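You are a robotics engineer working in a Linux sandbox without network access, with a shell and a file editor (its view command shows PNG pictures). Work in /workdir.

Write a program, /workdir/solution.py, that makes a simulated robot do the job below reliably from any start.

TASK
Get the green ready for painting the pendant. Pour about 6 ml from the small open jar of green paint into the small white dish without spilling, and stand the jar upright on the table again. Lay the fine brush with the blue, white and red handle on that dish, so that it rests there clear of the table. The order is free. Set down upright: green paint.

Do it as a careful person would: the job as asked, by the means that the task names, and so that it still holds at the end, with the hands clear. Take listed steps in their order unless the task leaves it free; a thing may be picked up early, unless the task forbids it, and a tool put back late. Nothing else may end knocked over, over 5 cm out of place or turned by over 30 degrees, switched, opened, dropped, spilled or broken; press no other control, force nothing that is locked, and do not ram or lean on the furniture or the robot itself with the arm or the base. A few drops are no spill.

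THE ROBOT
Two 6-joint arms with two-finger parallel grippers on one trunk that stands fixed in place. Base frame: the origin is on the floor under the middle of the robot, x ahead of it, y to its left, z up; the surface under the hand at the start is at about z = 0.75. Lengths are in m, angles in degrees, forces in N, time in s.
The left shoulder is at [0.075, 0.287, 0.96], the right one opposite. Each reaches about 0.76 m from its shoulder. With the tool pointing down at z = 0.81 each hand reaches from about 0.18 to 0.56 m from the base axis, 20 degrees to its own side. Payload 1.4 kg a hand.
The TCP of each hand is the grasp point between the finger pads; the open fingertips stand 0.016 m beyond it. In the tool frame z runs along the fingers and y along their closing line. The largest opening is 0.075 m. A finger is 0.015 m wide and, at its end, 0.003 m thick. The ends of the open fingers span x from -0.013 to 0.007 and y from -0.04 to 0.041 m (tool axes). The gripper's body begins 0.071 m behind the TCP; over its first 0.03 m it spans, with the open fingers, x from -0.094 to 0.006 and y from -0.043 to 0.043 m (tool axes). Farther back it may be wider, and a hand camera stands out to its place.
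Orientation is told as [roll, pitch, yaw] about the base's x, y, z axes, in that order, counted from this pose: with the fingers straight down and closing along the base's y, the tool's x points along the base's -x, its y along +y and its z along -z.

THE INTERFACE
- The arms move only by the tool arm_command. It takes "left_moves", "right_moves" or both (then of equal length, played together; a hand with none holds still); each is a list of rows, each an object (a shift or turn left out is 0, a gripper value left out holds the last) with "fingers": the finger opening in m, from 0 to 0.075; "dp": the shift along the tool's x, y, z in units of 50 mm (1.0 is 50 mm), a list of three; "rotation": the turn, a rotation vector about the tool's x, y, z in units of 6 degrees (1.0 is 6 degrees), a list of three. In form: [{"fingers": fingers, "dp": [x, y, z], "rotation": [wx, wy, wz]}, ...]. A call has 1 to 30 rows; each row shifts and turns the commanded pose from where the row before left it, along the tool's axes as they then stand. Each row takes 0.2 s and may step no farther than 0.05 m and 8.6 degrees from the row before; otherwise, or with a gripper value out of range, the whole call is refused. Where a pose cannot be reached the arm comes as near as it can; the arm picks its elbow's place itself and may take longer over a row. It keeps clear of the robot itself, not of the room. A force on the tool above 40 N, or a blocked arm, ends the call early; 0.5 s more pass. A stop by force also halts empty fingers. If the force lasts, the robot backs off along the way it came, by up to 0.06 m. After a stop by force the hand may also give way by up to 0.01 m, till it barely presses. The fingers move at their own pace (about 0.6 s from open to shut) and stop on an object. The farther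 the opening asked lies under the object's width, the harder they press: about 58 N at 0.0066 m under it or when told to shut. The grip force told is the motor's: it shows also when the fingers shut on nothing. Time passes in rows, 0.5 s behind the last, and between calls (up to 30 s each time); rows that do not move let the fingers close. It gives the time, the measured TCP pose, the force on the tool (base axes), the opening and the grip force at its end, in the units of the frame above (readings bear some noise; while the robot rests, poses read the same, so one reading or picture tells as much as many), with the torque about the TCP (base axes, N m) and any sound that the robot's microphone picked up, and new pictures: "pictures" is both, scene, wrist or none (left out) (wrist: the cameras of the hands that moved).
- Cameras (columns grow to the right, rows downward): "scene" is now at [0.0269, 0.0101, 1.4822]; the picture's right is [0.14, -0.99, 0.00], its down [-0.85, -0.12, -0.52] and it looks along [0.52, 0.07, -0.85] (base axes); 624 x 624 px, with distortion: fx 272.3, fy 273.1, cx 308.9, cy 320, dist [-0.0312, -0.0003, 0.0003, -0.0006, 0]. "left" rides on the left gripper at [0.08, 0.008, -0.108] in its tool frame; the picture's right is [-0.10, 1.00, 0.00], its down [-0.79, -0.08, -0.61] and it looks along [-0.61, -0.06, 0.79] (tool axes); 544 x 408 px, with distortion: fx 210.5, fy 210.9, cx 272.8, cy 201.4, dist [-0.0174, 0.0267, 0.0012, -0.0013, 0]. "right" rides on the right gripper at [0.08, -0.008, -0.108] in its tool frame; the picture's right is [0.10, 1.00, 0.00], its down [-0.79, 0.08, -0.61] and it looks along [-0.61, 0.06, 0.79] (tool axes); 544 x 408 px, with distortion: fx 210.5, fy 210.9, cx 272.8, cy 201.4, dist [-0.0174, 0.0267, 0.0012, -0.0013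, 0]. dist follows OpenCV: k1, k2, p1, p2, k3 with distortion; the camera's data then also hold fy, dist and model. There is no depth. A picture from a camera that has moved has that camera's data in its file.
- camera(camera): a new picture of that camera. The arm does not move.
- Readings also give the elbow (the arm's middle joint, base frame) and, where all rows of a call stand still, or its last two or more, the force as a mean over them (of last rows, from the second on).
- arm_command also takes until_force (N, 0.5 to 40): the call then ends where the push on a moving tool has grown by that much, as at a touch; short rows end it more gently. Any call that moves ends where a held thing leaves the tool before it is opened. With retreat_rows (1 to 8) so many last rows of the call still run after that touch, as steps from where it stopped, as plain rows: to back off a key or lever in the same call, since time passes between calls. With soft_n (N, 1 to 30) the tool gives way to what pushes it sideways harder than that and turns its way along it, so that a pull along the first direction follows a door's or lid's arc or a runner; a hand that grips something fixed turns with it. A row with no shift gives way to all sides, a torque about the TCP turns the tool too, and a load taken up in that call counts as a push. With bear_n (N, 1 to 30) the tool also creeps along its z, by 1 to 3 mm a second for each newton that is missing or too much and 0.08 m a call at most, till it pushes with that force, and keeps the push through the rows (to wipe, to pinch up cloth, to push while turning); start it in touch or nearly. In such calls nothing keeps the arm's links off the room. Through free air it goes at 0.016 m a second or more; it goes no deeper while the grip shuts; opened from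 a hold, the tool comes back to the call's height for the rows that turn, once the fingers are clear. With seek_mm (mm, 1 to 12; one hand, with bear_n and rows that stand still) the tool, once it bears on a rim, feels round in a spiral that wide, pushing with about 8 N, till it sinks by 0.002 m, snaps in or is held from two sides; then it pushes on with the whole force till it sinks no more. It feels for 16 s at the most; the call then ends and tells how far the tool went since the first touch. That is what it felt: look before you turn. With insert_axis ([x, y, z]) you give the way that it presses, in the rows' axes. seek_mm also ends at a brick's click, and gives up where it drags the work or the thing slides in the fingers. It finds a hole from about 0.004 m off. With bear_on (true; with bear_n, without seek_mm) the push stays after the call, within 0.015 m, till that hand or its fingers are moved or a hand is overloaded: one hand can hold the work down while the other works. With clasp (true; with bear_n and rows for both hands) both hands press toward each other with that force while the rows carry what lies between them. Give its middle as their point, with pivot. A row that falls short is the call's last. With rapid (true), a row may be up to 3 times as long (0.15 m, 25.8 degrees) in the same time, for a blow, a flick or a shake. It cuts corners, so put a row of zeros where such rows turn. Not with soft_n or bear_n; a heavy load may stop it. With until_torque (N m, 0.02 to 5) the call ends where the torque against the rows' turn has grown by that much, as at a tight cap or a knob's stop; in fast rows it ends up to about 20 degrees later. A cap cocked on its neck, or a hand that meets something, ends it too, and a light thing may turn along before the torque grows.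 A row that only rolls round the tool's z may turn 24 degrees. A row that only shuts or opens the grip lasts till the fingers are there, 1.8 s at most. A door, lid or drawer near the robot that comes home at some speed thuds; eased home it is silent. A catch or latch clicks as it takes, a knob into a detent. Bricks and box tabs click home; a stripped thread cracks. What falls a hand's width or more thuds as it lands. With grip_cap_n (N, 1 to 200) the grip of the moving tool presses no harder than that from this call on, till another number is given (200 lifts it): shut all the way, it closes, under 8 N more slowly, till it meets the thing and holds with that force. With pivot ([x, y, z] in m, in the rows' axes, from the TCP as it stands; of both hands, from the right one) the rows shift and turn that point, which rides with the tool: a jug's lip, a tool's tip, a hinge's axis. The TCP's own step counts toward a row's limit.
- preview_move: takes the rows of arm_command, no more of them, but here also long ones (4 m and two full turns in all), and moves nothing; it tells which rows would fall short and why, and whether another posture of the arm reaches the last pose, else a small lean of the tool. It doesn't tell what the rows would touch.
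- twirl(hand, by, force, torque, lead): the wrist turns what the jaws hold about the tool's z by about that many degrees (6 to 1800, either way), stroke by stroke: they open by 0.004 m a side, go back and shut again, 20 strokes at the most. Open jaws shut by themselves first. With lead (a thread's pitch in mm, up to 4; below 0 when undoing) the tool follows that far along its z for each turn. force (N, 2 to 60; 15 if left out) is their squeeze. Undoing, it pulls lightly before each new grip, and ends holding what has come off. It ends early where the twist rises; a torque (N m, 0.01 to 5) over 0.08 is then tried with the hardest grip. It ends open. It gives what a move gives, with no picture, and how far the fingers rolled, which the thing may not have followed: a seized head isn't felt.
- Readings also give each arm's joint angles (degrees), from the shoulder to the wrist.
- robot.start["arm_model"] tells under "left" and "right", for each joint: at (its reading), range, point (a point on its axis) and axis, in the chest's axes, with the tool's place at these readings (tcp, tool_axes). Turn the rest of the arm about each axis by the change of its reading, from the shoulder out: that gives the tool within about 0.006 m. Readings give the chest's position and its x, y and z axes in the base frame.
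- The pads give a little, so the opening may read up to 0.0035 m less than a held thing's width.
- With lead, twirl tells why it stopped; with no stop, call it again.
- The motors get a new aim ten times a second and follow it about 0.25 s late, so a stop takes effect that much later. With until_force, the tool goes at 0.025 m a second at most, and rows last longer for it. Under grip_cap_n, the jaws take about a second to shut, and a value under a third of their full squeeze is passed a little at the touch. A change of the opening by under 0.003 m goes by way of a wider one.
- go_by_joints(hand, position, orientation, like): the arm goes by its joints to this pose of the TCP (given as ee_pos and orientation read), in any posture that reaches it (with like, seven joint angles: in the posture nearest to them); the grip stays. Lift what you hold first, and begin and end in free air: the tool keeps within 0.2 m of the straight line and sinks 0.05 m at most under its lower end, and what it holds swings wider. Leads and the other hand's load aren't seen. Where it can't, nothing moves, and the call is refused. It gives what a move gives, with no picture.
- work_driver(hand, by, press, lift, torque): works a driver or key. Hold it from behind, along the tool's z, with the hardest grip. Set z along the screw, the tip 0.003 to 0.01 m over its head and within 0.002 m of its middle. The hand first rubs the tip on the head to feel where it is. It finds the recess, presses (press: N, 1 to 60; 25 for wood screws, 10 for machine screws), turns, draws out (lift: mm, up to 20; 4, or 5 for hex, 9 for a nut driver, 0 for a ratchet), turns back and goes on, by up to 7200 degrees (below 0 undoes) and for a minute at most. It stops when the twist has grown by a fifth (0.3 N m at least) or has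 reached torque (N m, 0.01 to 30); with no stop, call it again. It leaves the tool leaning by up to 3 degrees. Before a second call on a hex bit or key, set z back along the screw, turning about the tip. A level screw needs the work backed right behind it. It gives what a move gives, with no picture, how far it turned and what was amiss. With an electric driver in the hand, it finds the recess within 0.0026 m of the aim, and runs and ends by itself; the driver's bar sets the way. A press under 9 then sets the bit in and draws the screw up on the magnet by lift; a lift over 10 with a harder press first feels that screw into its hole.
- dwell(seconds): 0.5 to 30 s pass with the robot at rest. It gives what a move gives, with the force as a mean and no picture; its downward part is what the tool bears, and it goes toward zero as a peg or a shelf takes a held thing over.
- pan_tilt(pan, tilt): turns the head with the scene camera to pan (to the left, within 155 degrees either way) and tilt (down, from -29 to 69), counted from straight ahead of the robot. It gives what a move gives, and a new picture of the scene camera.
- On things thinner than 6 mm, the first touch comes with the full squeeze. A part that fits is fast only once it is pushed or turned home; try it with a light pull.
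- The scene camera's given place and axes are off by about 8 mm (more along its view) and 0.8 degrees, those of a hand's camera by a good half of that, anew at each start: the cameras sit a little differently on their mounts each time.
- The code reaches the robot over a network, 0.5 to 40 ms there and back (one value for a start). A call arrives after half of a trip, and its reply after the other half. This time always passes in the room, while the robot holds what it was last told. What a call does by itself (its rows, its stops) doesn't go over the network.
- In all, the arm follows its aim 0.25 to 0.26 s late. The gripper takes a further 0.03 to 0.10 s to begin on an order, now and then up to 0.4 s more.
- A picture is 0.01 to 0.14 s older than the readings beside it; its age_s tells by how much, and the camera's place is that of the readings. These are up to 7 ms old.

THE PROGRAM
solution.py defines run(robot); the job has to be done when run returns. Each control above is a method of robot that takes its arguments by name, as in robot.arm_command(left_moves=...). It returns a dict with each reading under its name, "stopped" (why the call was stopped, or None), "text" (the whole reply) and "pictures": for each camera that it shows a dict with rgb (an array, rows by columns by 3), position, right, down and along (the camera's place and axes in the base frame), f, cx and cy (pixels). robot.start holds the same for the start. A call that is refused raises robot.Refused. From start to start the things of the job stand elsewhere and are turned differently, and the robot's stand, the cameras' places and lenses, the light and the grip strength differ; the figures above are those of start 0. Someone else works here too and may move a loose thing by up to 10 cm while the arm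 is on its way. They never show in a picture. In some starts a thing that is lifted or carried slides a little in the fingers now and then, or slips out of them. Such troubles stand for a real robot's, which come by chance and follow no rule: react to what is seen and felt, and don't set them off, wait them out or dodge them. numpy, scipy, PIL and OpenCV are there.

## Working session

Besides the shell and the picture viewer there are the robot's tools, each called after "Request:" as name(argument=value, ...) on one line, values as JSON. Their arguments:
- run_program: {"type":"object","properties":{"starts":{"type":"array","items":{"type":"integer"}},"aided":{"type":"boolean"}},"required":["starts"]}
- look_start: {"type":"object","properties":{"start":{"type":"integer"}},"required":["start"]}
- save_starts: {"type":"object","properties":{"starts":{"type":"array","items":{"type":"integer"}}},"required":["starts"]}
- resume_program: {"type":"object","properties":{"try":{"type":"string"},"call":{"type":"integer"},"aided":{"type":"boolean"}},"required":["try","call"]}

Start 0 reads:
clock: 0.0
left_ee_pos: [0.2541, 0.1002, 1.0238]
left_orientation: [-0.1, 0.0, 0.0]
left_ft_force: [0.0, 0.0, -0.4]
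left_ft_torque: [0.0, -0.03, 0.01]
left_width: 0.0752
left_grasp_force: 0.0
left_joint angles: [39.9, 9.2, 0.0, 84.7, 86.1, 89.9, 39.9]
left_elbow: [0.1061, 0.2579, 1.2178]
right_ee_pos: [0.2566, -0.4724, 0.9841]
right_orientation: [-0.5, 0.1, -0.1]
right_ft_force: [-0.1, 0.2, -0.3]
right_ft_torque: [0.03, -0.01, 0.0]
right_width: 0.075
right_grasp_force: 0.1
right_joint angles: [-35.4, 4.9, 0.0, 98.5, 76.3, 90.5, -35.3]
right_elbow: [0.094, -0.3256, 1.2227]
chest position: [-0.0001, -0.0001, 0.9599]
chest axes: [[1.0, -0.0002, 0.0], [0.0002, 1.0, 0.0], [0.0, 0.0, 1.0]]
head pan, tilt: [7.9, 58.7]
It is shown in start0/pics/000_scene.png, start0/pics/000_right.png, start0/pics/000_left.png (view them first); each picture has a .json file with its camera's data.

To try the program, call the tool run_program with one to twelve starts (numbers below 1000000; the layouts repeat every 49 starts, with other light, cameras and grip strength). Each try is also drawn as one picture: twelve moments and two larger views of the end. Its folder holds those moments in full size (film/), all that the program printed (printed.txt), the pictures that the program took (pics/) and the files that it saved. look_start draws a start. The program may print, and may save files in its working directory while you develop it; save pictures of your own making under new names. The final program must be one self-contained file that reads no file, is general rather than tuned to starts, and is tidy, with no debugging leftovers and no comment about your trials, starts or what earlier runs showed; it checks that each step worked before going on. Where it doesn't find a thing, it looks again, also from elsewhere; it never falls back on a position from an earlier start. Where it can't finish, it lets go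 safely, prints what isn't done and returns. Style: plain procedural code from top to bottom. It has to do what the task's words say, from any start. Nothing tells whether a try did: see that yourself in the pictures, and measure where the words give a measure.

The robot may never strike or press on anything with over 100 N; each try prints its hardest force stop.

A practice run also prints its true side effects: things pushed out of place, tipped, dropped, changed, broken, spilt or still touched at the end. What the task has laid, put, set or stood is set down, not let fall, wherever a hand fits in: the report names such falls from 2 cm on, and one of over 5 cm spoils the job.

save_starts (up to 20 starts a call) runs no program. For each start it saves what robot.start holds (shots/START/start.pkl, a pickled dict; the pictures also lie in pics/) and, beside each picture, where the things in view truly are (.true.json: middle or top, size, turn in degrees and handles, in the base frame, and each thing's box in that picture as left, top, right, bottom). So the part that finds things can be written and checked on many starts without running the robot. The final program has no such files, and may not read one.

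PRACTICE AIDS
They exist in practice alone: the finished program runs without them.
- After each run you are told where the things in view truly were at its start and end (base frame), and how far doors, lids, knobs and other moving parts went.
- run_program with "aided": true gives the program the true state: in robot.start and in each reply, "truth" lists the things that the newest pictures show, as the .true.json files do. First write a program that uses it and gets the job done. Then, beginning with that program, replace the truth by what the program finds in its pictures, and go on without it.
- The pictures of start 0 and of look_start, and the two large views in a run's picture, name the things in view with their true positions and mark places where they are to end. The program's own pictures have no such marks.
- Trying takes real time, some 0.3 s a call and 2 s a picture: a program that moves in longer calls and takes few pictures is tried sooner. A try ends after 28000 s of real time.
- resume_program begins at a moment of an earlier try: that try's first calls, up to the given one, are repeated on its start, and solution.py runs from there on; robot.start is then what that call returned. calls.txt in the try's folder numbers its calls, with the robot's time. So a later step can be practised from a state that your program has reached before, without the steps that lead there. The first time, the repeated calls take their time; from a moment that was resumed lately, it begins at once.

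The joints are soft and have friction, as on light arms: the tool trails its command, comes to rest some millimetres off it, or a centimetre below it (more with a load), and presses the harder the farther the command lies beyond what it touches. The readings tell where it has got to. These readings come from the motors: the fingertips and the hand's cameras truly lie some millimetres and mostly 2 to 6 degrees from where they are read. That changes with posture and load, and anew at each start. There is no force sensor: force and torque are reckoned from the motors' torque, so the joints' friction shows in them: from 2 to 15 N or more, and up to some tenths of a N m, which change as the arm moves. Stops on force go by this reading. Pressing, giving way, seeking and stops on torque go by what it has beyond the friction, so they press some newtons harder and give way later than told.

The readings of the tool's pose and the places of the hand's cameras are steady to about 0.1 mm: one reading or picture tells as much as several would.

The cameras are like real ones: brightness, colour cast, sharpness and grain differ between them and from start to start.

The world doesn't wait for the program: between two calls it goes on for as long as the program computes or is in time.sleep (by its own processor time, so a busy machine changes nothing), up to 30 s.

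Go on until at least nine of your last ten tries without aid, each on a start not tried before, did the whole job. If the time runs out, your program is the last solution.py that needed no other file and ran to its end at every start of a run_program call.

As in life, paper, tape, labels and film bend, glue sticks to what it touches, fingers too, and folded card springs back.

```bash
cd /workdir; ls -laR . | head -50; cat start0/pics/*.json; nproc; python3 -c "import cv2, scipy, numpy; print(cv2.__version__, scipy.__version__, numpy.__version__)"; pip list 2>/dev/null
```

```text
.:
total 16
drwxr-xr-x  4 agent agent 4096 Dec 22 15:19 .
drwxr-xr-x 22 root  root  4096 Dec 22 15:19 ..
drwxr-xr-x  2 agent agent 4096 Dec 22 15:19 pics
drwxr-xr-x  3 agent agent 4096 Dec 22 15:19 start0

./pics:
total 8
drwxr-xr-x 2 agent agent 4096 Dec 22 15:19 .
drwxr-xr-x 4 agent agent 4096 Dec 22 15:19 ..

./start0:
total 12
drwxr-xr-x 3 agent agent 4096 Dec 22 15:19 .
drwxr-xr-x 4 agent agent 4096 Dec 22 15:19 ..
drwxr-xr-x 2 agent agent 4096 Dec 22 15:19 pics

./start0/pics:
total 1060
drwxr-xr-x 2 agent agent   4096 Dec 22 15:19 .
drwxr-xr-x 3 agent agent   4096 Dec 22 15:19 ..
-rw-r--r-- 1 agent agent    277 Jan  1  1970 000_left.json
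-rw-r--r-- 1 agent agent 298646 Jan  1  1970 000_left.png
-rw-r--r-- 1 agent agent    278 Jan  1  1970 000_right.json
-rw-r--r-- 1 agent agent 283995 Jan  1  1970 000_right.png
-rw-r--r-- 1 agent agent    275 Jan  1  1970 000_scene.json
-rw-r--r-- 1 agent agent 477463 Jan  1  1970 000_scene.png
{"position": [0.1739, 0.1081, 1.1313], "right": [0.0984, 0.9952, -0.0018], "down": [0.788, -0.0768, 0.611], "along": [0.6078, -0.0616, -0.7917], "f": 210.5, "cx": 272.8, "cy": 201.4, "fy": 210.9, "dist": [-0.0174, 0.0267, 0.0012, -0.0013, 0], "model": "radial", "age_s": 0.104}{"position": [0.1772, -0.4788, 1.0918], "right": [-0.096, 0.9953, -0.0079], "down": [0.7885, 0.0809, 0.6096], "along": [0.6075, 0.0523, -0.7926], "f": 210.5, "cx": 272.8, "cy": 201.4, "fy": 210.9, "dist": [-0.0174, 0.0267, 0.0012, -0.0013, 0], "model": "radial", "age_s": 0.122}{"position": [0.0269, 0.0101, 1.4822], "right": [0.1377, -0.9905, 0.0], "down": [-0.846, -0.1176, -0.52], "along": [0.5151, 0.0716, -0.8541], "f": 272.3, "cx": 308.9, "cy": 320.0, "fy": 273.1, "dist": [-0.0312, -0.0003, 0.0003, -0.0006, 0], "model": "radial", "age_s": 0.119}2
4.12.0 1.16.1 2.3.5
```

View /workdir/start0/pics/000_scene.png

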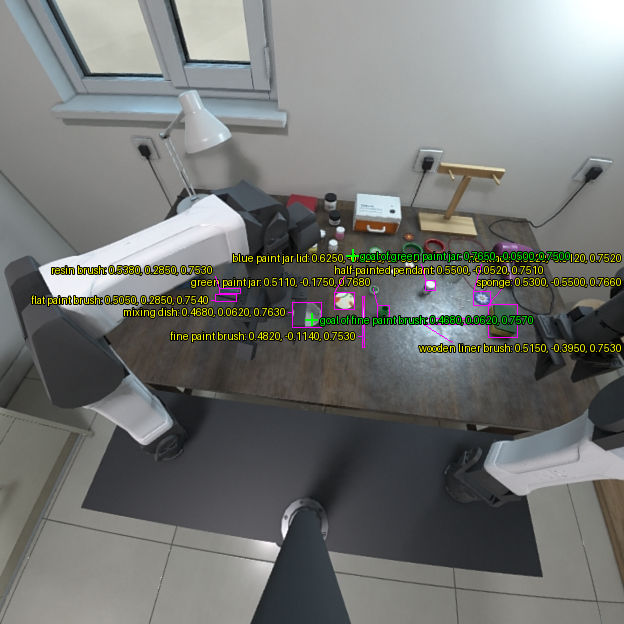

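View /workdir/start0/pics/000_right.png

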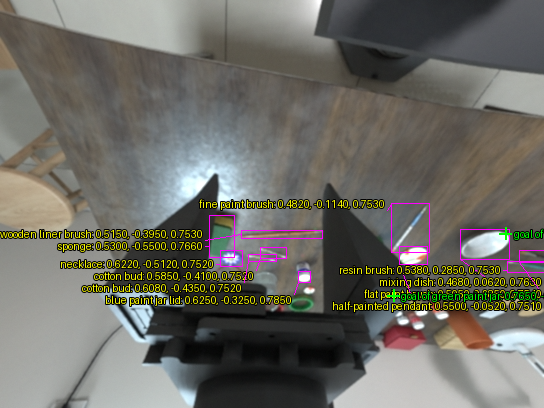

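View /workdir/start0/pics/000_left.png

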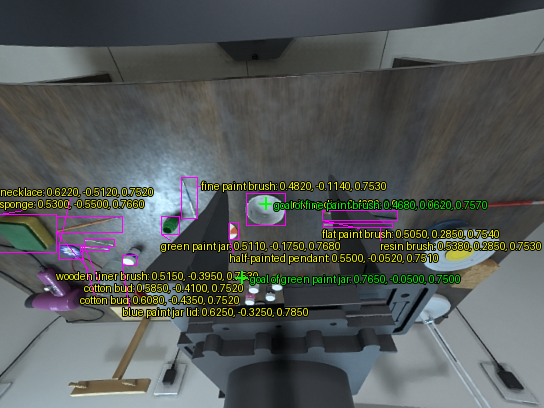

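Request:
save_starts(starts=[0,1,2,3,4,5,6,7,8,9,10,11,12,13,14,15,16,17,18,19])

```text
shots/0: start.pkl, pics/000_scene.true.json, pics/000_right.true.json, pics/000_left.true.json
shots/1: start.pkl, pics/000_scene.true.json, pics/000_right.true.json, pics/000_left.true.json
shots/2: start.pkl, pics/000_scene.true.json, pics/000_right.true.json, pics/000_left.true.json
shots/3: start.pkl, pics/000_scene.true.json, pics/000_right.true.json, pics/000_left.true.json
shots/4: start.pkl, pics/000_scene.true.json, pics/000_right.true.json, pics/000_left.true.json
shots/5: start.pkl, pics/000_scene.true.json, pics/000_right.true.json, pics/000_left.true.json
shots/6: start.pkl, pics/000_scene.true.json, pics/000_right.true.json, pics/000_left.true.json
shots/7: start.pkl, pics/000_scene.true.json, pics/000_right.true.json, pics/000_left.true.json
shots/8: start.pkl, pics/000_scene.true.json, pics/000_right.true.json, pics/000_left.true.json
shots/9: start.pkl, pics/000_scene.true.json, pics/000_right.true.json, pics/000_left.true.json
shots/10: start.pkl, pics/000_scene.true.json, pics/000_right.true.json, pics/000_left.true.json
shots/11: start.pkl, pics/000_scene.true.json, pics/000_right.true.json, pics/000_left.true.json
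shots/12: start.pkl, pics/000_scene.true.json, pics/000_right.true.json, pics/000_left.true.json
shots/13: start.pkl, pics/000_scene.true.json, pics/000_right.true.json, pics/000_left.true.json
shots/14: start.pkl, pics/000_scene.true.json, pics/000_right.true.json, pics/000_left.true.json
shots/15: start.pkl, pics/000_scene.true.json, pics/000_right.true.json, pics/000_left.true.json
shots/16: start.pkl, pics/000_scene.true.json, pics/000_right.true.json, pics/000_left.true.json
shots/17: start.pkl, pics/000_scene.true.json, pics/000_right.true.json, pics/000_left.true.json
shots/18: start.pkl, pics/000_scene.true.json, pics/000_right.true.json, pics/000_left.true.json
shots/19: start.pkl, pics/000_scene.true.json, pics/000_right.true.json, pics/000_left.true.json
```

Request:
look_start(start=1)

```text
clock: 0.0
left_ee_pos: [0.2977, 0.1486, 0.9856]
left_orientation: [-0.4, 0.0, -0.2]
left_ft_force: [-0.3, 0.9, 0.1]
left_ft_torque: [0.02, 0.04, 0.02]
left_width: 0.075
left_grasp_force: 0.1
left_joint angles: [28.1, 10.2, 0.0, 92.1, 77.4, 89.6, 27.8]
left_elbow: [0.1186, 0.2682, 1.2211]
right_ee_pos: [0.2826, -0.4334, 0.9827]
right_orientation: [-0.7, 0.1, -0.2]
right_ft_force: [0.0, -0.2, -0.1]
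right_ft_torque: [0.02, -0.04, 0.01]
right_width: 0.075
right_grasp_force: 0.1
right_joint angles: [-26.2, 5.4, 0.0, 98.2, 76.1, 90.7, -26.1]
right_elbow: [0.1, -0.3214, 1.2243]
chest position: [-0.0, 0.0002, 0.9599]
chest axes: [[1.0, 0.0, 0.0], [0.0, 1.0, 0.0], [0.0, 0.0, 1.0]]
head pan, tilt: [-10.1, 60.8]
pictures: runs/002_start1/pics/000_scene.png, runs/002_start1/pics/000_right.png, runs/002_start1/pics/000_left.png
```

```bash
cd /workdir; cat shots/0/pics/000_scene.true.json; echo; python3 -c "
import pickle
d=pickle.load(open('shots/0/start.pkl','rb'))
for k,v in d.items():
    if k=='pictures':
        for c,p in v.items(): print(c,{a:(b if a!='rgb' else b.shape) for a,b in p.items()})
    else: print(k,repr(v))
"; ls shots/0/pics
```

```text
{"time_s": 0.0, "things": [{"name": "green paint jar", "centre": [0.511, -0.175, 0.768], "size": [0.031, 0.031, 0.037], "yaw": 130.0, "tilt": 0, "foot_top_z": [0.75, 0.787], "box": [377, 305, 389, 319]}, {"name": "mixing dish", "centre": [0.468, 0.062, 0.763], "size": [0.088, 0.086, 0.026], "yaw": -158.0, "tilt": 0, "foot_top_z": [0.75, 0.776], "box": [292, 302, 321, 327]}, {"name": "work table", "top": [0.765, -0.05, 0.75], "size": [1.44, 0.59], "yaw": -90.0}, {"name": "fine paint brush", "centre": [0.482, -0.114, 0.753], "size": [0.19, 0.005, 0.005], "yaw": 180.0, "tilt": 0, "foot_top_z": [0.75, 0.755], "box": [362, 296, 364, 347]}, {"name": "wooden liner brush", "centre": [0.515, -0.395, 0.753], "size": [0.2, 0.006, 0.006], "yaw": 103.0, "tilt": 0, "foot_top_z": [0.75, 0.756], "box": [423, 318, 481, 324]}, {"name": "sponge", "centre": [0.53, -0.55, 0.766], "corners": [[0.579, -0.528, 0.753], [0.491, -0.513, 0.753], [0.481, -0.572, 0.767], [0.569, -0.587, 0.779]], "top_z": 0.782, "box": [488, 304, 517, 337]}, {"name":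 "cotton bud", "centre": [0.585, -0.41, 0.752], "size": [0.074, 0.005, 0.005], "yaw": 70.0, "tilt": 0, "foot_top_z": [0.75, 0.755]}, {"name": "flat paint brush", "centre": [0.505, 0.285, 0.754], "size": [0.18, 0.009, 0.007], "yaw": -98.0, "tilt": 0, "foot_top_z": [0.75, 0.757], "box": [215, 294, 236, 301]}, {"name": "cotton bud", "centre": [0.608, -0.435, 0.752], "size": [0.074, 0.005, 0.005], "yaw": 81.0, "tilt": 0, "foot_top_z": [0.75, 0.755]}, {"name": "half-painted pendant", "centre": [0.55, -0.052, 0.751], "size": [0.066, 0.066, 0.003], "yaw": -90.0, "tilt": 0, "foot_top_z": [0.75, 0.753], "box": [334, 292, 354, 309]}, {"name": "necklace", "centre": [0.622, -0.512, 0.752], "size": [0.054, 0.059, 0.005], "yaw": -90.0, "tilt": 0, "foot_top_z": [0.75, 0.755], "box": [473, 291, 490, 305]}, {"name": "resin brush", "centre": [0.538, 0.285, 0.753], "size": [0.17, 0.008, 0.007], "yaw": -94.0, "tilt": 0, "foot_top_z": [0.75, 0.757], "box": [219, 288, 240, 293]}, {"name": "blue paint jar lid", "centre": [0.625, -0.325, 0.785], "size": [0.03, 0.03, 0.01], "yaw": -80.0, "tilt": 0, "foot_top_z": [0.78, 0.79], "box": [425, 280, 435, 290]}]}
stopped None
text 'clock: 0.0\nleft_ee_pos: [0.2541, 0.1002, 1.0238]\nleft_orientation: [-0.1, 0.0, 0.0]\nleft_ft_force: [0.0, 0.0, -0.4]\nleft_ft_torque: [0.0, -0.03, 0.01]\nleft_width: 0.0752\nleft_grasp_force: 0.0\nleft_joint angles: [39.9, 9.2, 0.0, 84.7, 86.1, 89.9, 39.9]\nleft_elbow: [0.1061, 0.2579, 1.2178]\nright_ee_pos: [0.2566, -0.4724, 0.9841]\nright_orientation: [-0.5, 0.1, -0.1]\nright_ft_force: [-0.1, 0.2, -0.3]\nright_ft_torque: [0.03, -0.01, 0.0]\nright_width: 0.075\nright_grasp_force: 0.1\nright_joint angles: [-35.4, 4.9, 0.0, 98.5, 76.3, 90.5, -35.3]\nright_elbow: [0.094, -0.3256, 1.2227]\nchest position: [-0.0001, -0.0001, 0.9599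]\nchest axes: [[1.0, -0.0002, 0.0], [0.0002, 1.0, 0.0], [0.0, 0.0, 1.0]]\nhead pan, tilt: [7.9, 58.7]'
clock 0.0
left_ee_pos [0.2541, 0.1002, 1.0238]
left_orientation [-0.1, 0.0, 0.0]
left_ft_force [0.0, 0.0, -0.4]
left_ft_torque [0.0, -0.03, 0.01]
left_width 0.0752
left_grasp_force 0.0
left_joint angles [39.9, 9.2, 0.0, 84.7, 86.1, 89.9, 39.9]
left_elbow [0.1061, 0.2579, 1.2178]
right_ee_pos [0.2566, -0.4724, 0.9841]
right_orientation [-0.5, 0.1, -0.1]
right_ft_force [-0.1, 0.2, -0.3]
right_ft_torque [0.03, -0.01, 0.0]
right_width 0.075
right_grasp_force 0.1
right_joint angles [-35.4, 4.9, 0.0, 98.5, 76.3, 90.5, -35.3]
right_elbow [0.094, -0.3256, 1.2227]
chest position [-0.0001, -0.0001, 0.9599]
chest axes [[1.0, -0.0002, 0.0], [0.0002, 1.0, 0.0], [0.0, 0.0, 1.0]]
head pan, tilt [7.9, 58.7]
scene {'position': array([0.0269, 0.0101, 1.4822]), 'right': array([ 0.1377, -0.9905,  0.    ]), 'down': array([-0.846 , -0.1176, -0.52  ]), 'along': array([ 0.5151,  0.0716, -0.8541]), 'f': 272.3, 'cx': 308.9, 'cy': 320.0, 'fy': 273.1, 'dist': array([-0.0312, -0.0003,  0.0003, -0.0006,  0.    ]), 'model': 'radial', 'age_s': 0.119, 'rgb': (624, 624, 3)}
right {'position': array([ 0.1772, -0.4788,  1.0918]), 'right': array([-0.096 ,  0.9953, -0.0079]), 'down': array([0.7885, 0.0809, 0.6096]), 'along': array([ 0.6075,  0.0523, -0.7926]), 'f': 210.5, 'cx': 272.8, 'cy': 201.4, 'fy': 210.9, 'dist': array([-0.0174,  0.0267,  0.0012, -0.0013,  0.    ]), 'model': 'radial', 'age_s': 0.122, 'rgb': (408, 544, 3)}
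left {'position': array([0.1739, 0.1081, 1.1313]), 'right': array([ 0.0984,  0.9952, -0.0018]), 'down': array([ 0.788 , -0.0768,  0.611 ]), 'along': array([ 0.6078, -0.0616, -0.7917]), 'f': 210.5, 'cx': 272.8, 'cy': 201.4, 'fy': 210.9, 'dist': array([-0.0174,  0.0267,  0.0012, -0.0013,  0.    ]), 'model': 'radial', 'age_s': 0.104, 'rgb': (408, 544, 3)}
arm_model {'left': {'at': [39.93, 9.18, 0.0, 84.68, 86.07, 89.88, 39.9], 'range': [[-148.0, 173.0], [-88.0, 118.0], [0.0, 0.0], [2.0, 175.0], [-88.0, 88.0], [2.0, 178.0], [-118.0, 118.0]], 'point': [[0.06, 0.3, -0.0409], [0.0753, 0.2871, 0.0], [0.0753, 0.2871, 0.0], [0.1076, 0.2601, 0.2606], [0.2982, 0.1006, 0.304], [0.3285, 0.0752, 0.23], [0.2982, 0.1005, 0.1947]], 'axis': [[0.0, 0.0, -1.0], [0.6419, 0.7668, 0.0], [0.0, 0.0, 0.0], [0.6419, 0.7668, 0.0], [0.6419, 0.7668, 0.0], [0.7668, -0.6419, 0.0012], [0.0004, 0.0023, 1.0]], 'slides': [False, False, False, False, False, False, False], 'tcp': [0.2542, 0.1002, 0.0637], 'tool_axes': [[-1.0, 0.0006, 0.0004], [0.0006, 1.0, -0.0023], [-0.0004, -0.0023, -1.0]]}, 'right': {'at': [-35.37, 4.95, 0.0, 98.53, 76.3, 90.46, -35.3], 'range': [[-148.0, 173.0], [-88.0, 118.0], [0.0, 0.0], [2.0, 175.0], [-88.0, 88.0], [2.0, 178.0], [-118.0, 118.0]], 'point': [[0.06, -0.3, -0.0409], [0.0763, -0.3116, 0.0], [0.0763, -0.3116, 0.0], [0.0949, -0.3247, 0.263], [0.3006, -0.4707, 0.2643], [0.333, -0.4938, 0.1904], [0.3008, -0.4712, 0.155]], 'axis': [[0.0, 0.0, 1.0], [0.5788, 0.8155, 0.0], [0.0, 0.0, 0.0], [0.5788, 0.8155, 0.0], [0.5788, 0.8155, 0.0], [-0.8155, 0.5788, -0.004], [-0.0014, -0.0088, -1.0]], 'slides': [False, False, False, False, False, False, False], 'tcp': [0.2566, -0.4723, 0.024], 'tool_axes': [[-1.0, 0.0012, 0.0013], [0.0012, 1.0, -0.0088], [-0.0014, -0.0088, -1.0]]}}
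000_left.json
000_left.png
000_left.true.json
000_right.json
000_right.png
000_right.true.json
000_scene.json
000_scene.png
000_scene.true.json
```

Request:
save_starts(starts=[20,21,22,23,24,25,26,27,28,29,30,31,32,33,34,35,36,37,38])

```text
shots/20: start.pkl, pics/000_scene.true.json, pics/000_right.true.json, pics/000_left.true.json
shots/21: start.pkl, pics/000_scene.true.json, pics/000_right.true.json, pics/000_left.true.json
shots/22: start.pkl, pics/000_scene.true.json, pics/000_right.true.json, pics/000_left.true.json
shots/23: start.pkl, pics/000_scene.true.json, pics/000_right.true.json, pics/000_left.true.json
shots/24: start.pkl, pics/000_scene.true.json, pics/000_right.true.json, pics/000_left.true.json
shots/25: start.pkl, pics/000_scene.true.json, pics/000_right.true.json, pics/000_left.true.json
shots/26: start.pkl, pics/000_scene.true.json, pics/000_right.true.json, pics/000_left.true.json
shots/27: start.pkl, pics/000_scene.true.json, pics/000_right.true.json, pics/000_left.true.json
shots/28: start.pkl, pics/000_scene.true.json, pics/000_right.true.json, pics/000_left.true.json
shots/29: start.pkl, pics/000_scene.true.json, pics/000_right.true.json, pics/000_left.true.json
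shots/30: start.pkl, pics/000_scene.true.json, pics/000_right.true.json, pics/000_left.true.json
shots/31: start.pkl, pics/000_scene.true.json, pics/000_right.true.json, pics/000_left.true.json
shots/32: start.pkl, pics/000_scene.true.json, pics/000_right.true.json, pics/000_left.true.json
shots/33: start.pkl, pics/000_scene.true.json, pics/000_right.true.json, pics/000_left.true.json
shots/34: start.pkl, pics/000_scene.true.json, pics/000_right.true.json, pics/000_left.true.json
shots/35: start.pkl, pics/000_scene.true.json, pics/000_right.true.json, pics/000_left.true.json
shots/36: start.pkl, pics/000_scene.true.json, pics/000_right.true.json, pics/000_left.true.json
shots/37: start.pkl, pics/000_scene.true.json, pics/000_right.true.json, pics/000_left.true.json
shots/38: start.pkl, pics/000_scene.true.json, pics/000_right.true.json, pics/000_left.true.json
```

View /workdir/runs/002_start1/pics/000_scene.png

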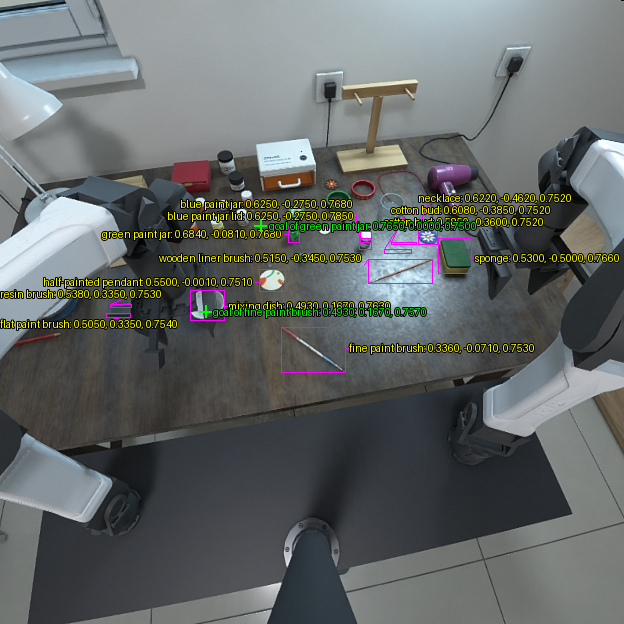

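```bash
cd /workdir; cat > tab.py <<'E'
import json,pickle,glob,numpy as np
allnames={}
for s in range(39):
    th={}
    for c in ['scene','left','right']:
        for t in json.load(open(f'shots/{s}/pics/000_{c}.true.json'))['things']:
            th.setdefault(t['name'],t)
            allnames.setdefault(t['name'],t)
    d=pickle.load(open(f'shots/{s}/start.pkl','rb'))
    o=f'{s:2d} '
    for n in ['green paint jar','mixing dish','fine paint brush']:
        t=th.get(n)
        o+= f"{n[:5]} {t['centre']} {t.get('size')} {t.get('yaw')} | " if t else f'{n[:5]} None | '
    print(o, th.get('work table',{}).get('top'),th.get('work table',{}).get('yaw'))
for n,t in allnames.items(): print(t)
E
python3 tab.py
```

```text
 0 green [0.511, -0.175, 0.768] [0.031, 0.031, 0.037] 130.0 | mixin [0.468, 0.062, 0.763] [0.088, 0.086, 0.026] -158.0 | fine  [0.482, -0.114, 0.753] [0.19, 0.005, 0.005] 180.0 |  [0.765, -0.05, 0.75] -90.0
 1 green [0.684, -0.081, 0.768] [0.031, 0.031, 0.037] -50.0 | mixin [0.493, 0.167, 0.763] [0.088, 0.086, 0.026] -3.0 | fine  [0.336, -0.071, 0.753] [0.19, 0.005, 0.005] -138.0 |  [0.765, 0.0, 0.75] -90.0
 2 green [0.434, -0.13, 0.768] [0.031, 0.031, 0.037] 75.0 | mixin [0.409, 0.089, 0.763] [0.088, 0.086, 0.026] -111.0 | fine  [0.263, -0.183, 0.753] [0.19, 0.005, 0.005] -51.0 |  [0.715, 0.0, 0.75] -90.0
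 3 green [0.662, -0.027, 0.768] [0.031, 0.031, 0.037] 26.0 | mixin [0.522, 0.119, 0.763] [0.088, 0.086, 0.026] -162.0 | fine  [0.436, -0.137, 0.753] [0.19, 0.005, 0.005] 2.0 |  [0.715, 0.0, 0.75] -90.0
 4 green [0.576, -0.01, 0.768] [0.031, 0.031, 0.037] -140.0 | mixin [0.498, 0.121, 0.763] [0.088, 0.086, 0.026] 148.0 | fine  [0.437, -0.175, 0.753] [0.19, 0.005, 0.005] 15.0 |  [0.715, 0.0, 0.75] -90.0
 5 green [0.622, 0.018, 0.768] [0.031, 0.031, 0.037] 18.0 | mixin [0.338, -0.053, 0.763] [0.088, 0.086, 0.026] -172.0 | fine  [0.469, -0.142, 0.753] [0.19, 0.005, 0.005] -68.0 |  [0.715, 0.0, 0.75] -90.0
 6 green [0.586, 0.021, 0.768] [0.031, 0.031, 0.037] -28.0 | mixin [0.36, 0.186, 0.763] [0.088, 0.086, 0.026] 68.0 | fine  [0.298, -0.121, 0.753] [0.19, 0.005, 0.005] 68.0 |  [0.665, 0.0, 0.75] -90.0
 7 green [0.518, -0.204, 0.768] [0.031, 0.031, 0.037] 60.0 | mixin [0.542, 0.057, 0.763] [0.088, 0.086, 0.026] 160.0 | fine  [0.336, -0.146, 0.753] [0.19, 0.005, 0.005] 173.0 |  [0.765, -0.05, 0.75] -90.0
 8 green [0.712, 0.004, 0.768] [0.031, 0.031, 0.037] 97.0 | mixin [0.294, 0.132, 0.763] [0.088, 0.086, 0.026] -111.0 | fine  [0.268, -0.078, 0.753] [0.19, 0.005, 0.005] 91.0 |  [0.765, 0.05, 0.75] -90.0
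 9 green [0.679, -0.05, 0.768] [0.031, 0.031, 0.037] 110.0 | mixin [0.379, 0.143, 0.763] [0.088, 0.086, 0.026] 48.0 | fine  [0.285, -0.188, 0.753] [0.19, 0.005, 0.005] 137.0 |  [0.715, 0.05, 0.75] -90.0
10 green [0.603, 0.02, 0.768] [0.031, 0.031, 0.037] 57.0 | mixin [0.438, 0.088, 0.763] [0.088, 0.086, 0.026] -9.0 | fine  [0.45, -0.156, 0.753] [0.19, 0.005, 0.005] 142.0 |  [0.765, -0.05, 0.75] -90.0
11 green [0.443, -0.08, 0.768] [0.031, 0.031, 0.037] -114.0 | mixin [0.375, 0.074, 0.763] [0.088, 0.086, 0.026] 171.0 | fine  [0.351, -0.169, 0.753] [0.19, 0.005, 0.005] -66.0 |  [0.715, 0.0, 0.75] -90.0
12 green [0.523, 0.023, 0.768] [0.031, 0.031, 0.037] -44.0 | mixin [0.32, 0.11, 0.763] [0.088, 0.086, 0.026] 110.0 | fine  [0.207, -0.196, 0.753] [0.19, 0.005, 0.005] 58.0 |  [0.665, 0.0, 0.75] -90.0
13 green [0.44, -0.045, 0.768] [0.031, 0.031, 0.037] -95.0 | mixin [0.413, 0.156, 0.763] [0.088, 0.086, 0.026] 29.0 | fine  [0.246, -0.052, 0.753] [0.19, 0.005, 0.005] 77.0 |  [0.715, 0.0, 0.75] -90.0
14 green [0.418, -0.074, 0.768] [0.031, 0.031, 0.037] 168.0 | mixin [0.362, 0.174, 0.763] [0.088, 0.086, 0.026] -21.0 | fine  [0.213, -0.142, 0.753] [0.19, 0.005, 0.005] -53.0 |  [0.715, 0.0, 0.75] -90.0
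15 green [0.598, 0.111, 0.768] [0.031, 0.031, 0.037] 62.0 | mixin [0.416, 0.124, 0.763] [0.088, 0.086, 0.026] 84.0 | fine  [0.396, -0.103, 0.753] [0.19, 0.005, 0.005] 68.0 |  [0.715, 0.05, 0.75] -90.0
16 green [0.679, 0.03, 0.768] [0.031, 0.031, 0.037] -176.0 | mixin [0.299, 0.076, 0.763] [0.088, 0.086, 0.026] -99.0 | fine  [0.374, -0.081, 0.753] [0.19, 0.005, 0.005] -127.0 |  [0.765, 0.05, 0.75] -90.0
17 green [0.632, 0.036, 0.768] [0.031, 0.031, 0.037] -93.0 | mixin [0.255, 0.1, 0.763] [0.088, 0.086, 0.026] 154.0 | fine  [0.285, -0.09, 0.753] [0.19, 0.005, 0.005] 134.0 |  [0.715, 0.1, 0.75] -90.0
18 green [0.457, -0.13, 0.768] [0.031, 0.031, 0.037] -132.0 | mixin [0.47, 0.128, 0.763] [0.088, 0.086, 0.026] -78.0 | fine  [0.371, 0.041, 0.753] [0.19, 0.005, 0.005] 110.0 |  [0.715, 0.0, 0.75] -90.0
19 green [0.65, 0.075, 0.768] [0.031, 0.031, 0.037] -17.0 | mixin [0.308, 0.102, 0.763] [0.088, 0.086, 0.026] 117.0 | fine  [0.204, -0.109, 0.753] [0.19, 0.005, 0.005] 78.0 |  [0.715, 0.05, 0.75] -90.0
20 green [0.635, 0.009, 0.768] [0.031, 0.031, 0.037] -28.0 | mixin [0.335, 0.137, 0.763] [0.088, 0.086, 0.026] -37.0 | fine  [0.281, -0.086, 0.753] [0.19, 0.005, 0.005] -2.0 |  [0.715, 0.05, 0.75] -90.0
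21 green [0.654, -0.093, 0.768] [0.031, 0.031, 0.037] 28.0 | mixin [0.39, 0.247, 0.763] [0.088, 0.086, 0.026] 88.0 | fine  [0.312, -0.143, 0.753] [0.19, 0.005, 0.005] -38.0 |  [0.765, 0.05, 0.75] -90.0
22 green [0.417, -0.203, 0.768] [0.031, 0.031, 0.037] 49.0 | mixin [0.315, 0.028, 0.763] [0.088, 0.086, 0.026] -95.0 | fine  [0.292, -0.174, 0.753] [0.19, 0.005, 0.005] 39.0 |  [0.665, -0.05, 0.75] -90.0
23 green [0.44, -0.143, 0.768] [0.031, 0.031, 0.037] 100.0 | mixin [0.35, 0.08, 0.763] [0.088, 0.086, 0.026] 129.0 | fine  [0.219, -0.102, 0.753] [0.19, 0.005, 0.005] -98.0 |  [0.715, 0.0, 0.75] -90.0
24 green [0.42, -0.121, 0.768] [0.031, 0.031, 0.037] -162.0 | mixin [0.251, 0.118, 0.763] [0.088, 0.086, 0.026] -76.0 | fine  [0.217, -0.104, 0.753] [0.19, 0.005, 0.005] -141.0 |  [0.665, 0.0, 0.75] -90.0
25 green [0.573, -0.053, 0.768] [0.031, 0.031, 0.037] 20.0 | mixin [0.298, 0.081, 0.763] [0.088, 0.086, 0.026] -161.0 | fine  [0.246, -0.219, 0.753] [0.19, 0.005, 0.005] 37.0 |  [0.665, -0.05, 0.75] -90.0
26 green [0.671, 0.007, 0.768] [0.031, 0.031, 0.037] -24.0 | mixin [0.325, 0.053, 0.763] [0.088, 0.086, 0.026] -35.0 | fine  [0.375, -0.165, 0.753] [0.19, 0.005, 0.005] -19.0 |  [0.765, 0.0, 0.75] -90.0
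27 green [0.64, -0.035, 0.768] [0.031, 0.031, 0.037] -36.0 | mixin [0.253, 0.115, 0.763] [0.088, 0.086, 0.026] 134.0 | fine  [0.252, -0.117, 0.753] [0.19, 0.005, 0.005] 42.0 |  [0.715, 0.05, 0.75] -90.0
28 green [0.627, -0.052, 0.768] [0.031, 0.031, 0.037] 79.0 | mixin [0.247, 0.086, 0.763] [0.088, 0.086, 0.026] -127.0 | fine  [0.295, -0.157, 0.753] [0.19, 0.005, 0.005] 107.0 |  [0.715, 0.0, 0.75] -90.0
29 green [0.563, -0.241, 0.768] [0.031, 0.031, 0.037] -22.0 | mixin [0.48, 0.071, 0.763] [0.088, 0.086, 0.026] 158.0 | fine  [0.321, -0.148, 0.753] [0.19, 0.005, 0.005] -115.0 |  [0.765, -0.05, 0.75] -90.0
30 green [0.667, -0.113, 0.768] [0.031, 0.031, 0.037] -101.0 | mixin [0.462, -0.022, 0.763] [0.088, 0.086, 0.026] 163.0 | fine  [0.293, -0.089, 0.753] [0.19, 0.005, 0.005] -36.0 |  [0.765, 0.0, 0.75] -90.0
31 green [0.575, -0.191, 0.768] [0.031, 0.031, 0.037] -164.0 | mixin [0.35, 0.178, 0.763] [0.088, 0.086, 0.026] 15.0 | fine  [0.241, -0.149, 0.753] [0.19, 0.005, 0.005] -117.0 |  [0.715, 0.0, 0.75] -90.0
32 green [0.573, 0.018, 0.768] [0.031, 0.031, 0.037] -119.0 | mixin [0.406, -0.029, 0.763] [0.088, 0.086, 0.026] 83.0 | fine  [0.242, -0.04, 0.753] [0.19, 0.005, 0.005] -175.0 |  [0.715, -0.05, 0.75] -90.0
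33 green [0.585, 0.023, 0.768] [0.031, 0.031, 0.037] 157.0 | mixin [0.342, 0.09, 0.763] [0.088, 0.086, 0.026] 156.0 | fine  [0.473, -0.077, 0.753] [0.19, 0.005, 0.005] 102.0 |  [0.765, -0.05, 0.75] -90.0
34 green [0.574, -0.035, 0.768] [0.031, 0.031, 0.037] 45.0 | mixin [0.361, 0.124, 0.763] [0.088, 0.086, 0.026] 131.0 | fine  [0.319, -0.222, 0.753] [0.19, 0.005, 0.005] -112.0 |  [0.715, 0.0, 0.75] -90.0
35 green [0.547, -0.083, 0.768] [0.031, 0.031, 0.037] 78.0 | mixin [0.41, 0.106, 0.763] [0.088, 0.086, 0.026] -169.0 | fine  [0.313, -0.084, 0.753] [0.19, 0.005, 0.005] -66.0 |  [0.815, 0.0, 0.75] -90.0
36 green [0.665, 0.016, 0.768] [0.031, 0.031, 0.037] 29.0 | mixin [0.403, 0.083, 0.763] [0.088, 0.086, 0.026] -64.0 | fine  [0.272, -0.074, 0.753] [0.19, 0.005, 0.005] 162.0 |  [0.715, 0.0, 0.75] -90.0
37 green [0.553, 0.028, 0.768] [0.031, 0.031, 0.037] 98.0 | mixin [0.257, 0.117, 0.763] [0.088, 0.086, 0.026] 175.0 | fine  [0.24, -0.191, 0.753] [0.19, 0.005, 0.005] 46.0 |  [0.715, 0.0, 0.75] -90.0
38 green [0.593, -0.175, 0.768] [0.031, 0.031, 0.037] -44.0 | mixin [0.326, 0.074, 0.763] [0.088, 0.086, 0.026] 138.0 | fine  [0.218, -0.12, 0.753] [0.19, 0.005, 0.005] 102.0 |  [0.665, -0.05, 0.75] -90.0
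{'name': 'green paint jar', 'centre': [0.511, -0.175, 0.768], 'size': [0.031, 0.031, 0.037], 'yaw': 130.0, 'tilt': 0, 'foot_top_z': [0.75, 0.787], 'box': [377, 305, 389, 319]}
{'name': 'mixing dish', 'centre': [0.468, 0.062, 0.763], 'size': [0.088, 0.086, 0.026], 'yaw': -158.0, 'tilt': 0, 'foot_top_z': [0.75, 0.776], 'box': [292, 302, 321, 327]}
{'name': 'work table', 'top': [0.765, -0.05, 0.75], 'size': [1.44, 0.59], 'yaw': -90.0}
{'name': 'fine paint brush', 'centre': [0.482, -0.114, 0.753], 'size': [0.19, 0.005, 0.005], 'yaw': 180.0, 'tilt': 0, 'foot_top_z': [0.75, 0.755], 'box': [362, 296, 364, 347]}
{'name': 'wooden liner brush', 'centre': [0.515, -0.395, 0.753], 'size': [0.2, 0.006, 0.006], 'yaw': 103.0, 'tilt': 0, 'foot_top_z': [0.75, 0.756], 'box': [423, 318, 481, 324]}
{'name': 'sponge', 'centre': [0.53, -0.55, 0.766], 'corners': [[0.579, -0.528, 0.753], [0.491, -0.513, 0.753], [0.481, -0.572, 0.767], [0.569, -0.587, 0.779]], 'top_z': 0.782, 'box': [488, 304, 517, 337]}
{'name': 'cotton bud', 'centre': [0.585, -0.41, 0.752], 'size': [0.074, 0.005, 0.005], 'yaw': 70.0, 'tilt': 0, 'foot_top_z': [0.75, 0.755]}
{'name': 'flat paint brush', 'centre': [0.505, 0.285, 0.754], 'size': [0.18, 0.009, 0.007], 'yaw': -98.0, 'tilt': 0, 'foot_top_z': [0.75, 0.757], 'box': [215, 294, 236, 301]}
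{'name': 'half-painted pendant', 'centre': [0.55, -0.052, 0.751], 'size': [0.066, 0.066, 0.003], 'yaw': -90.0, 'tilt': 0, 'foot_top_z': [0.75, 0.753], 'box': [334, 292, 354, 309]}
{'name': 'necklace', 'centre': [0.622, -0.512, 0.752], 'size': [0.054, 0.059, 0.005], 'yaw': -90.0, 'tilt': 0, 'foot_top_z': [0.75, 0.755], 'box': [473, 291, 490, 305]}
{'name': 'resin brush', 'centre': [0.538, 0.285, 0.753], 'size': [0.17, 0.008, 0.007], 'yaw': -94.0, 'tilt': 0, 'foot_top_z': [0.75, 0.757], 'box': [219, 288, 240, 293]}
{'name': 'blue paint jar lid', 'centre': [0.625, -0.325, 0.785], 'size': [0.03, 0.03, 0.01], 'yaw': -80.0, 'tilt': 0, 'foot_top_z': [0.78, 0.79], 'box': [425, 280, 435, 290]}
{'name': 'blue paint jar', 'centre': [0.625, -0.275, 0.768], 'size': [0.031, 0.031, 0.037], 'yaw': -80.0, 'tilt': 0, 'foot_top_z': [0.75, 0.787], 'box': [359, 238, 371, 249]}
{'name': 'green paint jar lid', 'centre': [0.552, -0.097, 0.755], 'size': [0.03, 0.03, 0.01], 'yaw': -90.0, 'tilt': 180, 'foot_top_z': [0.75, 0.76], 'box': [286, 232, 297, 242]}
{'name': 'yellow paint jar lid', 'centre': [0.705, 0.128, 0.785], 'size': [0.03, 0.03, 0.01], 'yaw': -68.0, 'tilt': 0, 'foot_top_z': [0.78, 0.79], 'box': [203, 201, 214, 211]}
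{'name': 'red and white earring', 'centre': [0.647, -0.174, 0.751], 'size': [0.03, 0.03, 0.003], 'yaw': 122.0, 'tilt': 0, 'foot_top_z': [0.75, 0.753]}
{'name': 'water glass', 'centre': [0.6, -0.365, 0.787], 'size': [0.068, 0.068, 0.075], 'yaw': -90.0, 'tilt': 0, 'foot_top_z': [0.75, 0.825], 'box': [430, 224, 465, 260]}
{'name': 'orange paint jar lid', 'centre': [0.664, 0.203, 0.785], 'size': [0.03, 0.03, 0.01], 'yaw': -124.0, 'tilt': 0, 'foot_top_z': [0.78, 0.79], 'box': [242, 214, 254, 225]}
{'name': 'yellow paint jar', 'centre': [0.705, 0.178, 0.768], 'size': [0.031, 0.031, 0.037], 'yaw': -68.0, 'tilt': 0, 'foot_top_z': [0.75, 0.787], 'box': [249, 239, 259, 249]}
{'name': 'yellow pendant', 'centre': [0.53, 0.56, 0.805], 'size': [0.056, 0.056, 0.003], 'yaw': -90.0, 'tilt': 0, 'foot_top_z': [0.804, 0.807], 'box': [111, 292, 133, 309]}
```

```bash
cd /workdir; python3 -c "
from PIL import Image
import pickle
W=Image.new('RGB',(1800,1500))
for i,s in enumerate(range(1,7)):
    d=pickle.load(open(f'shots/{s}/start.pkl','rb'))
    im=Image.fromarray(d['pictures']['scene']['rgb']).crop((90,160,540,410)).resize((900,500),Image.LANCZOS)
    W.paste(im,((i%2)*900,(i//2)*500))
W.save('pics/m.png')
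"
```

```text
(no output)
```

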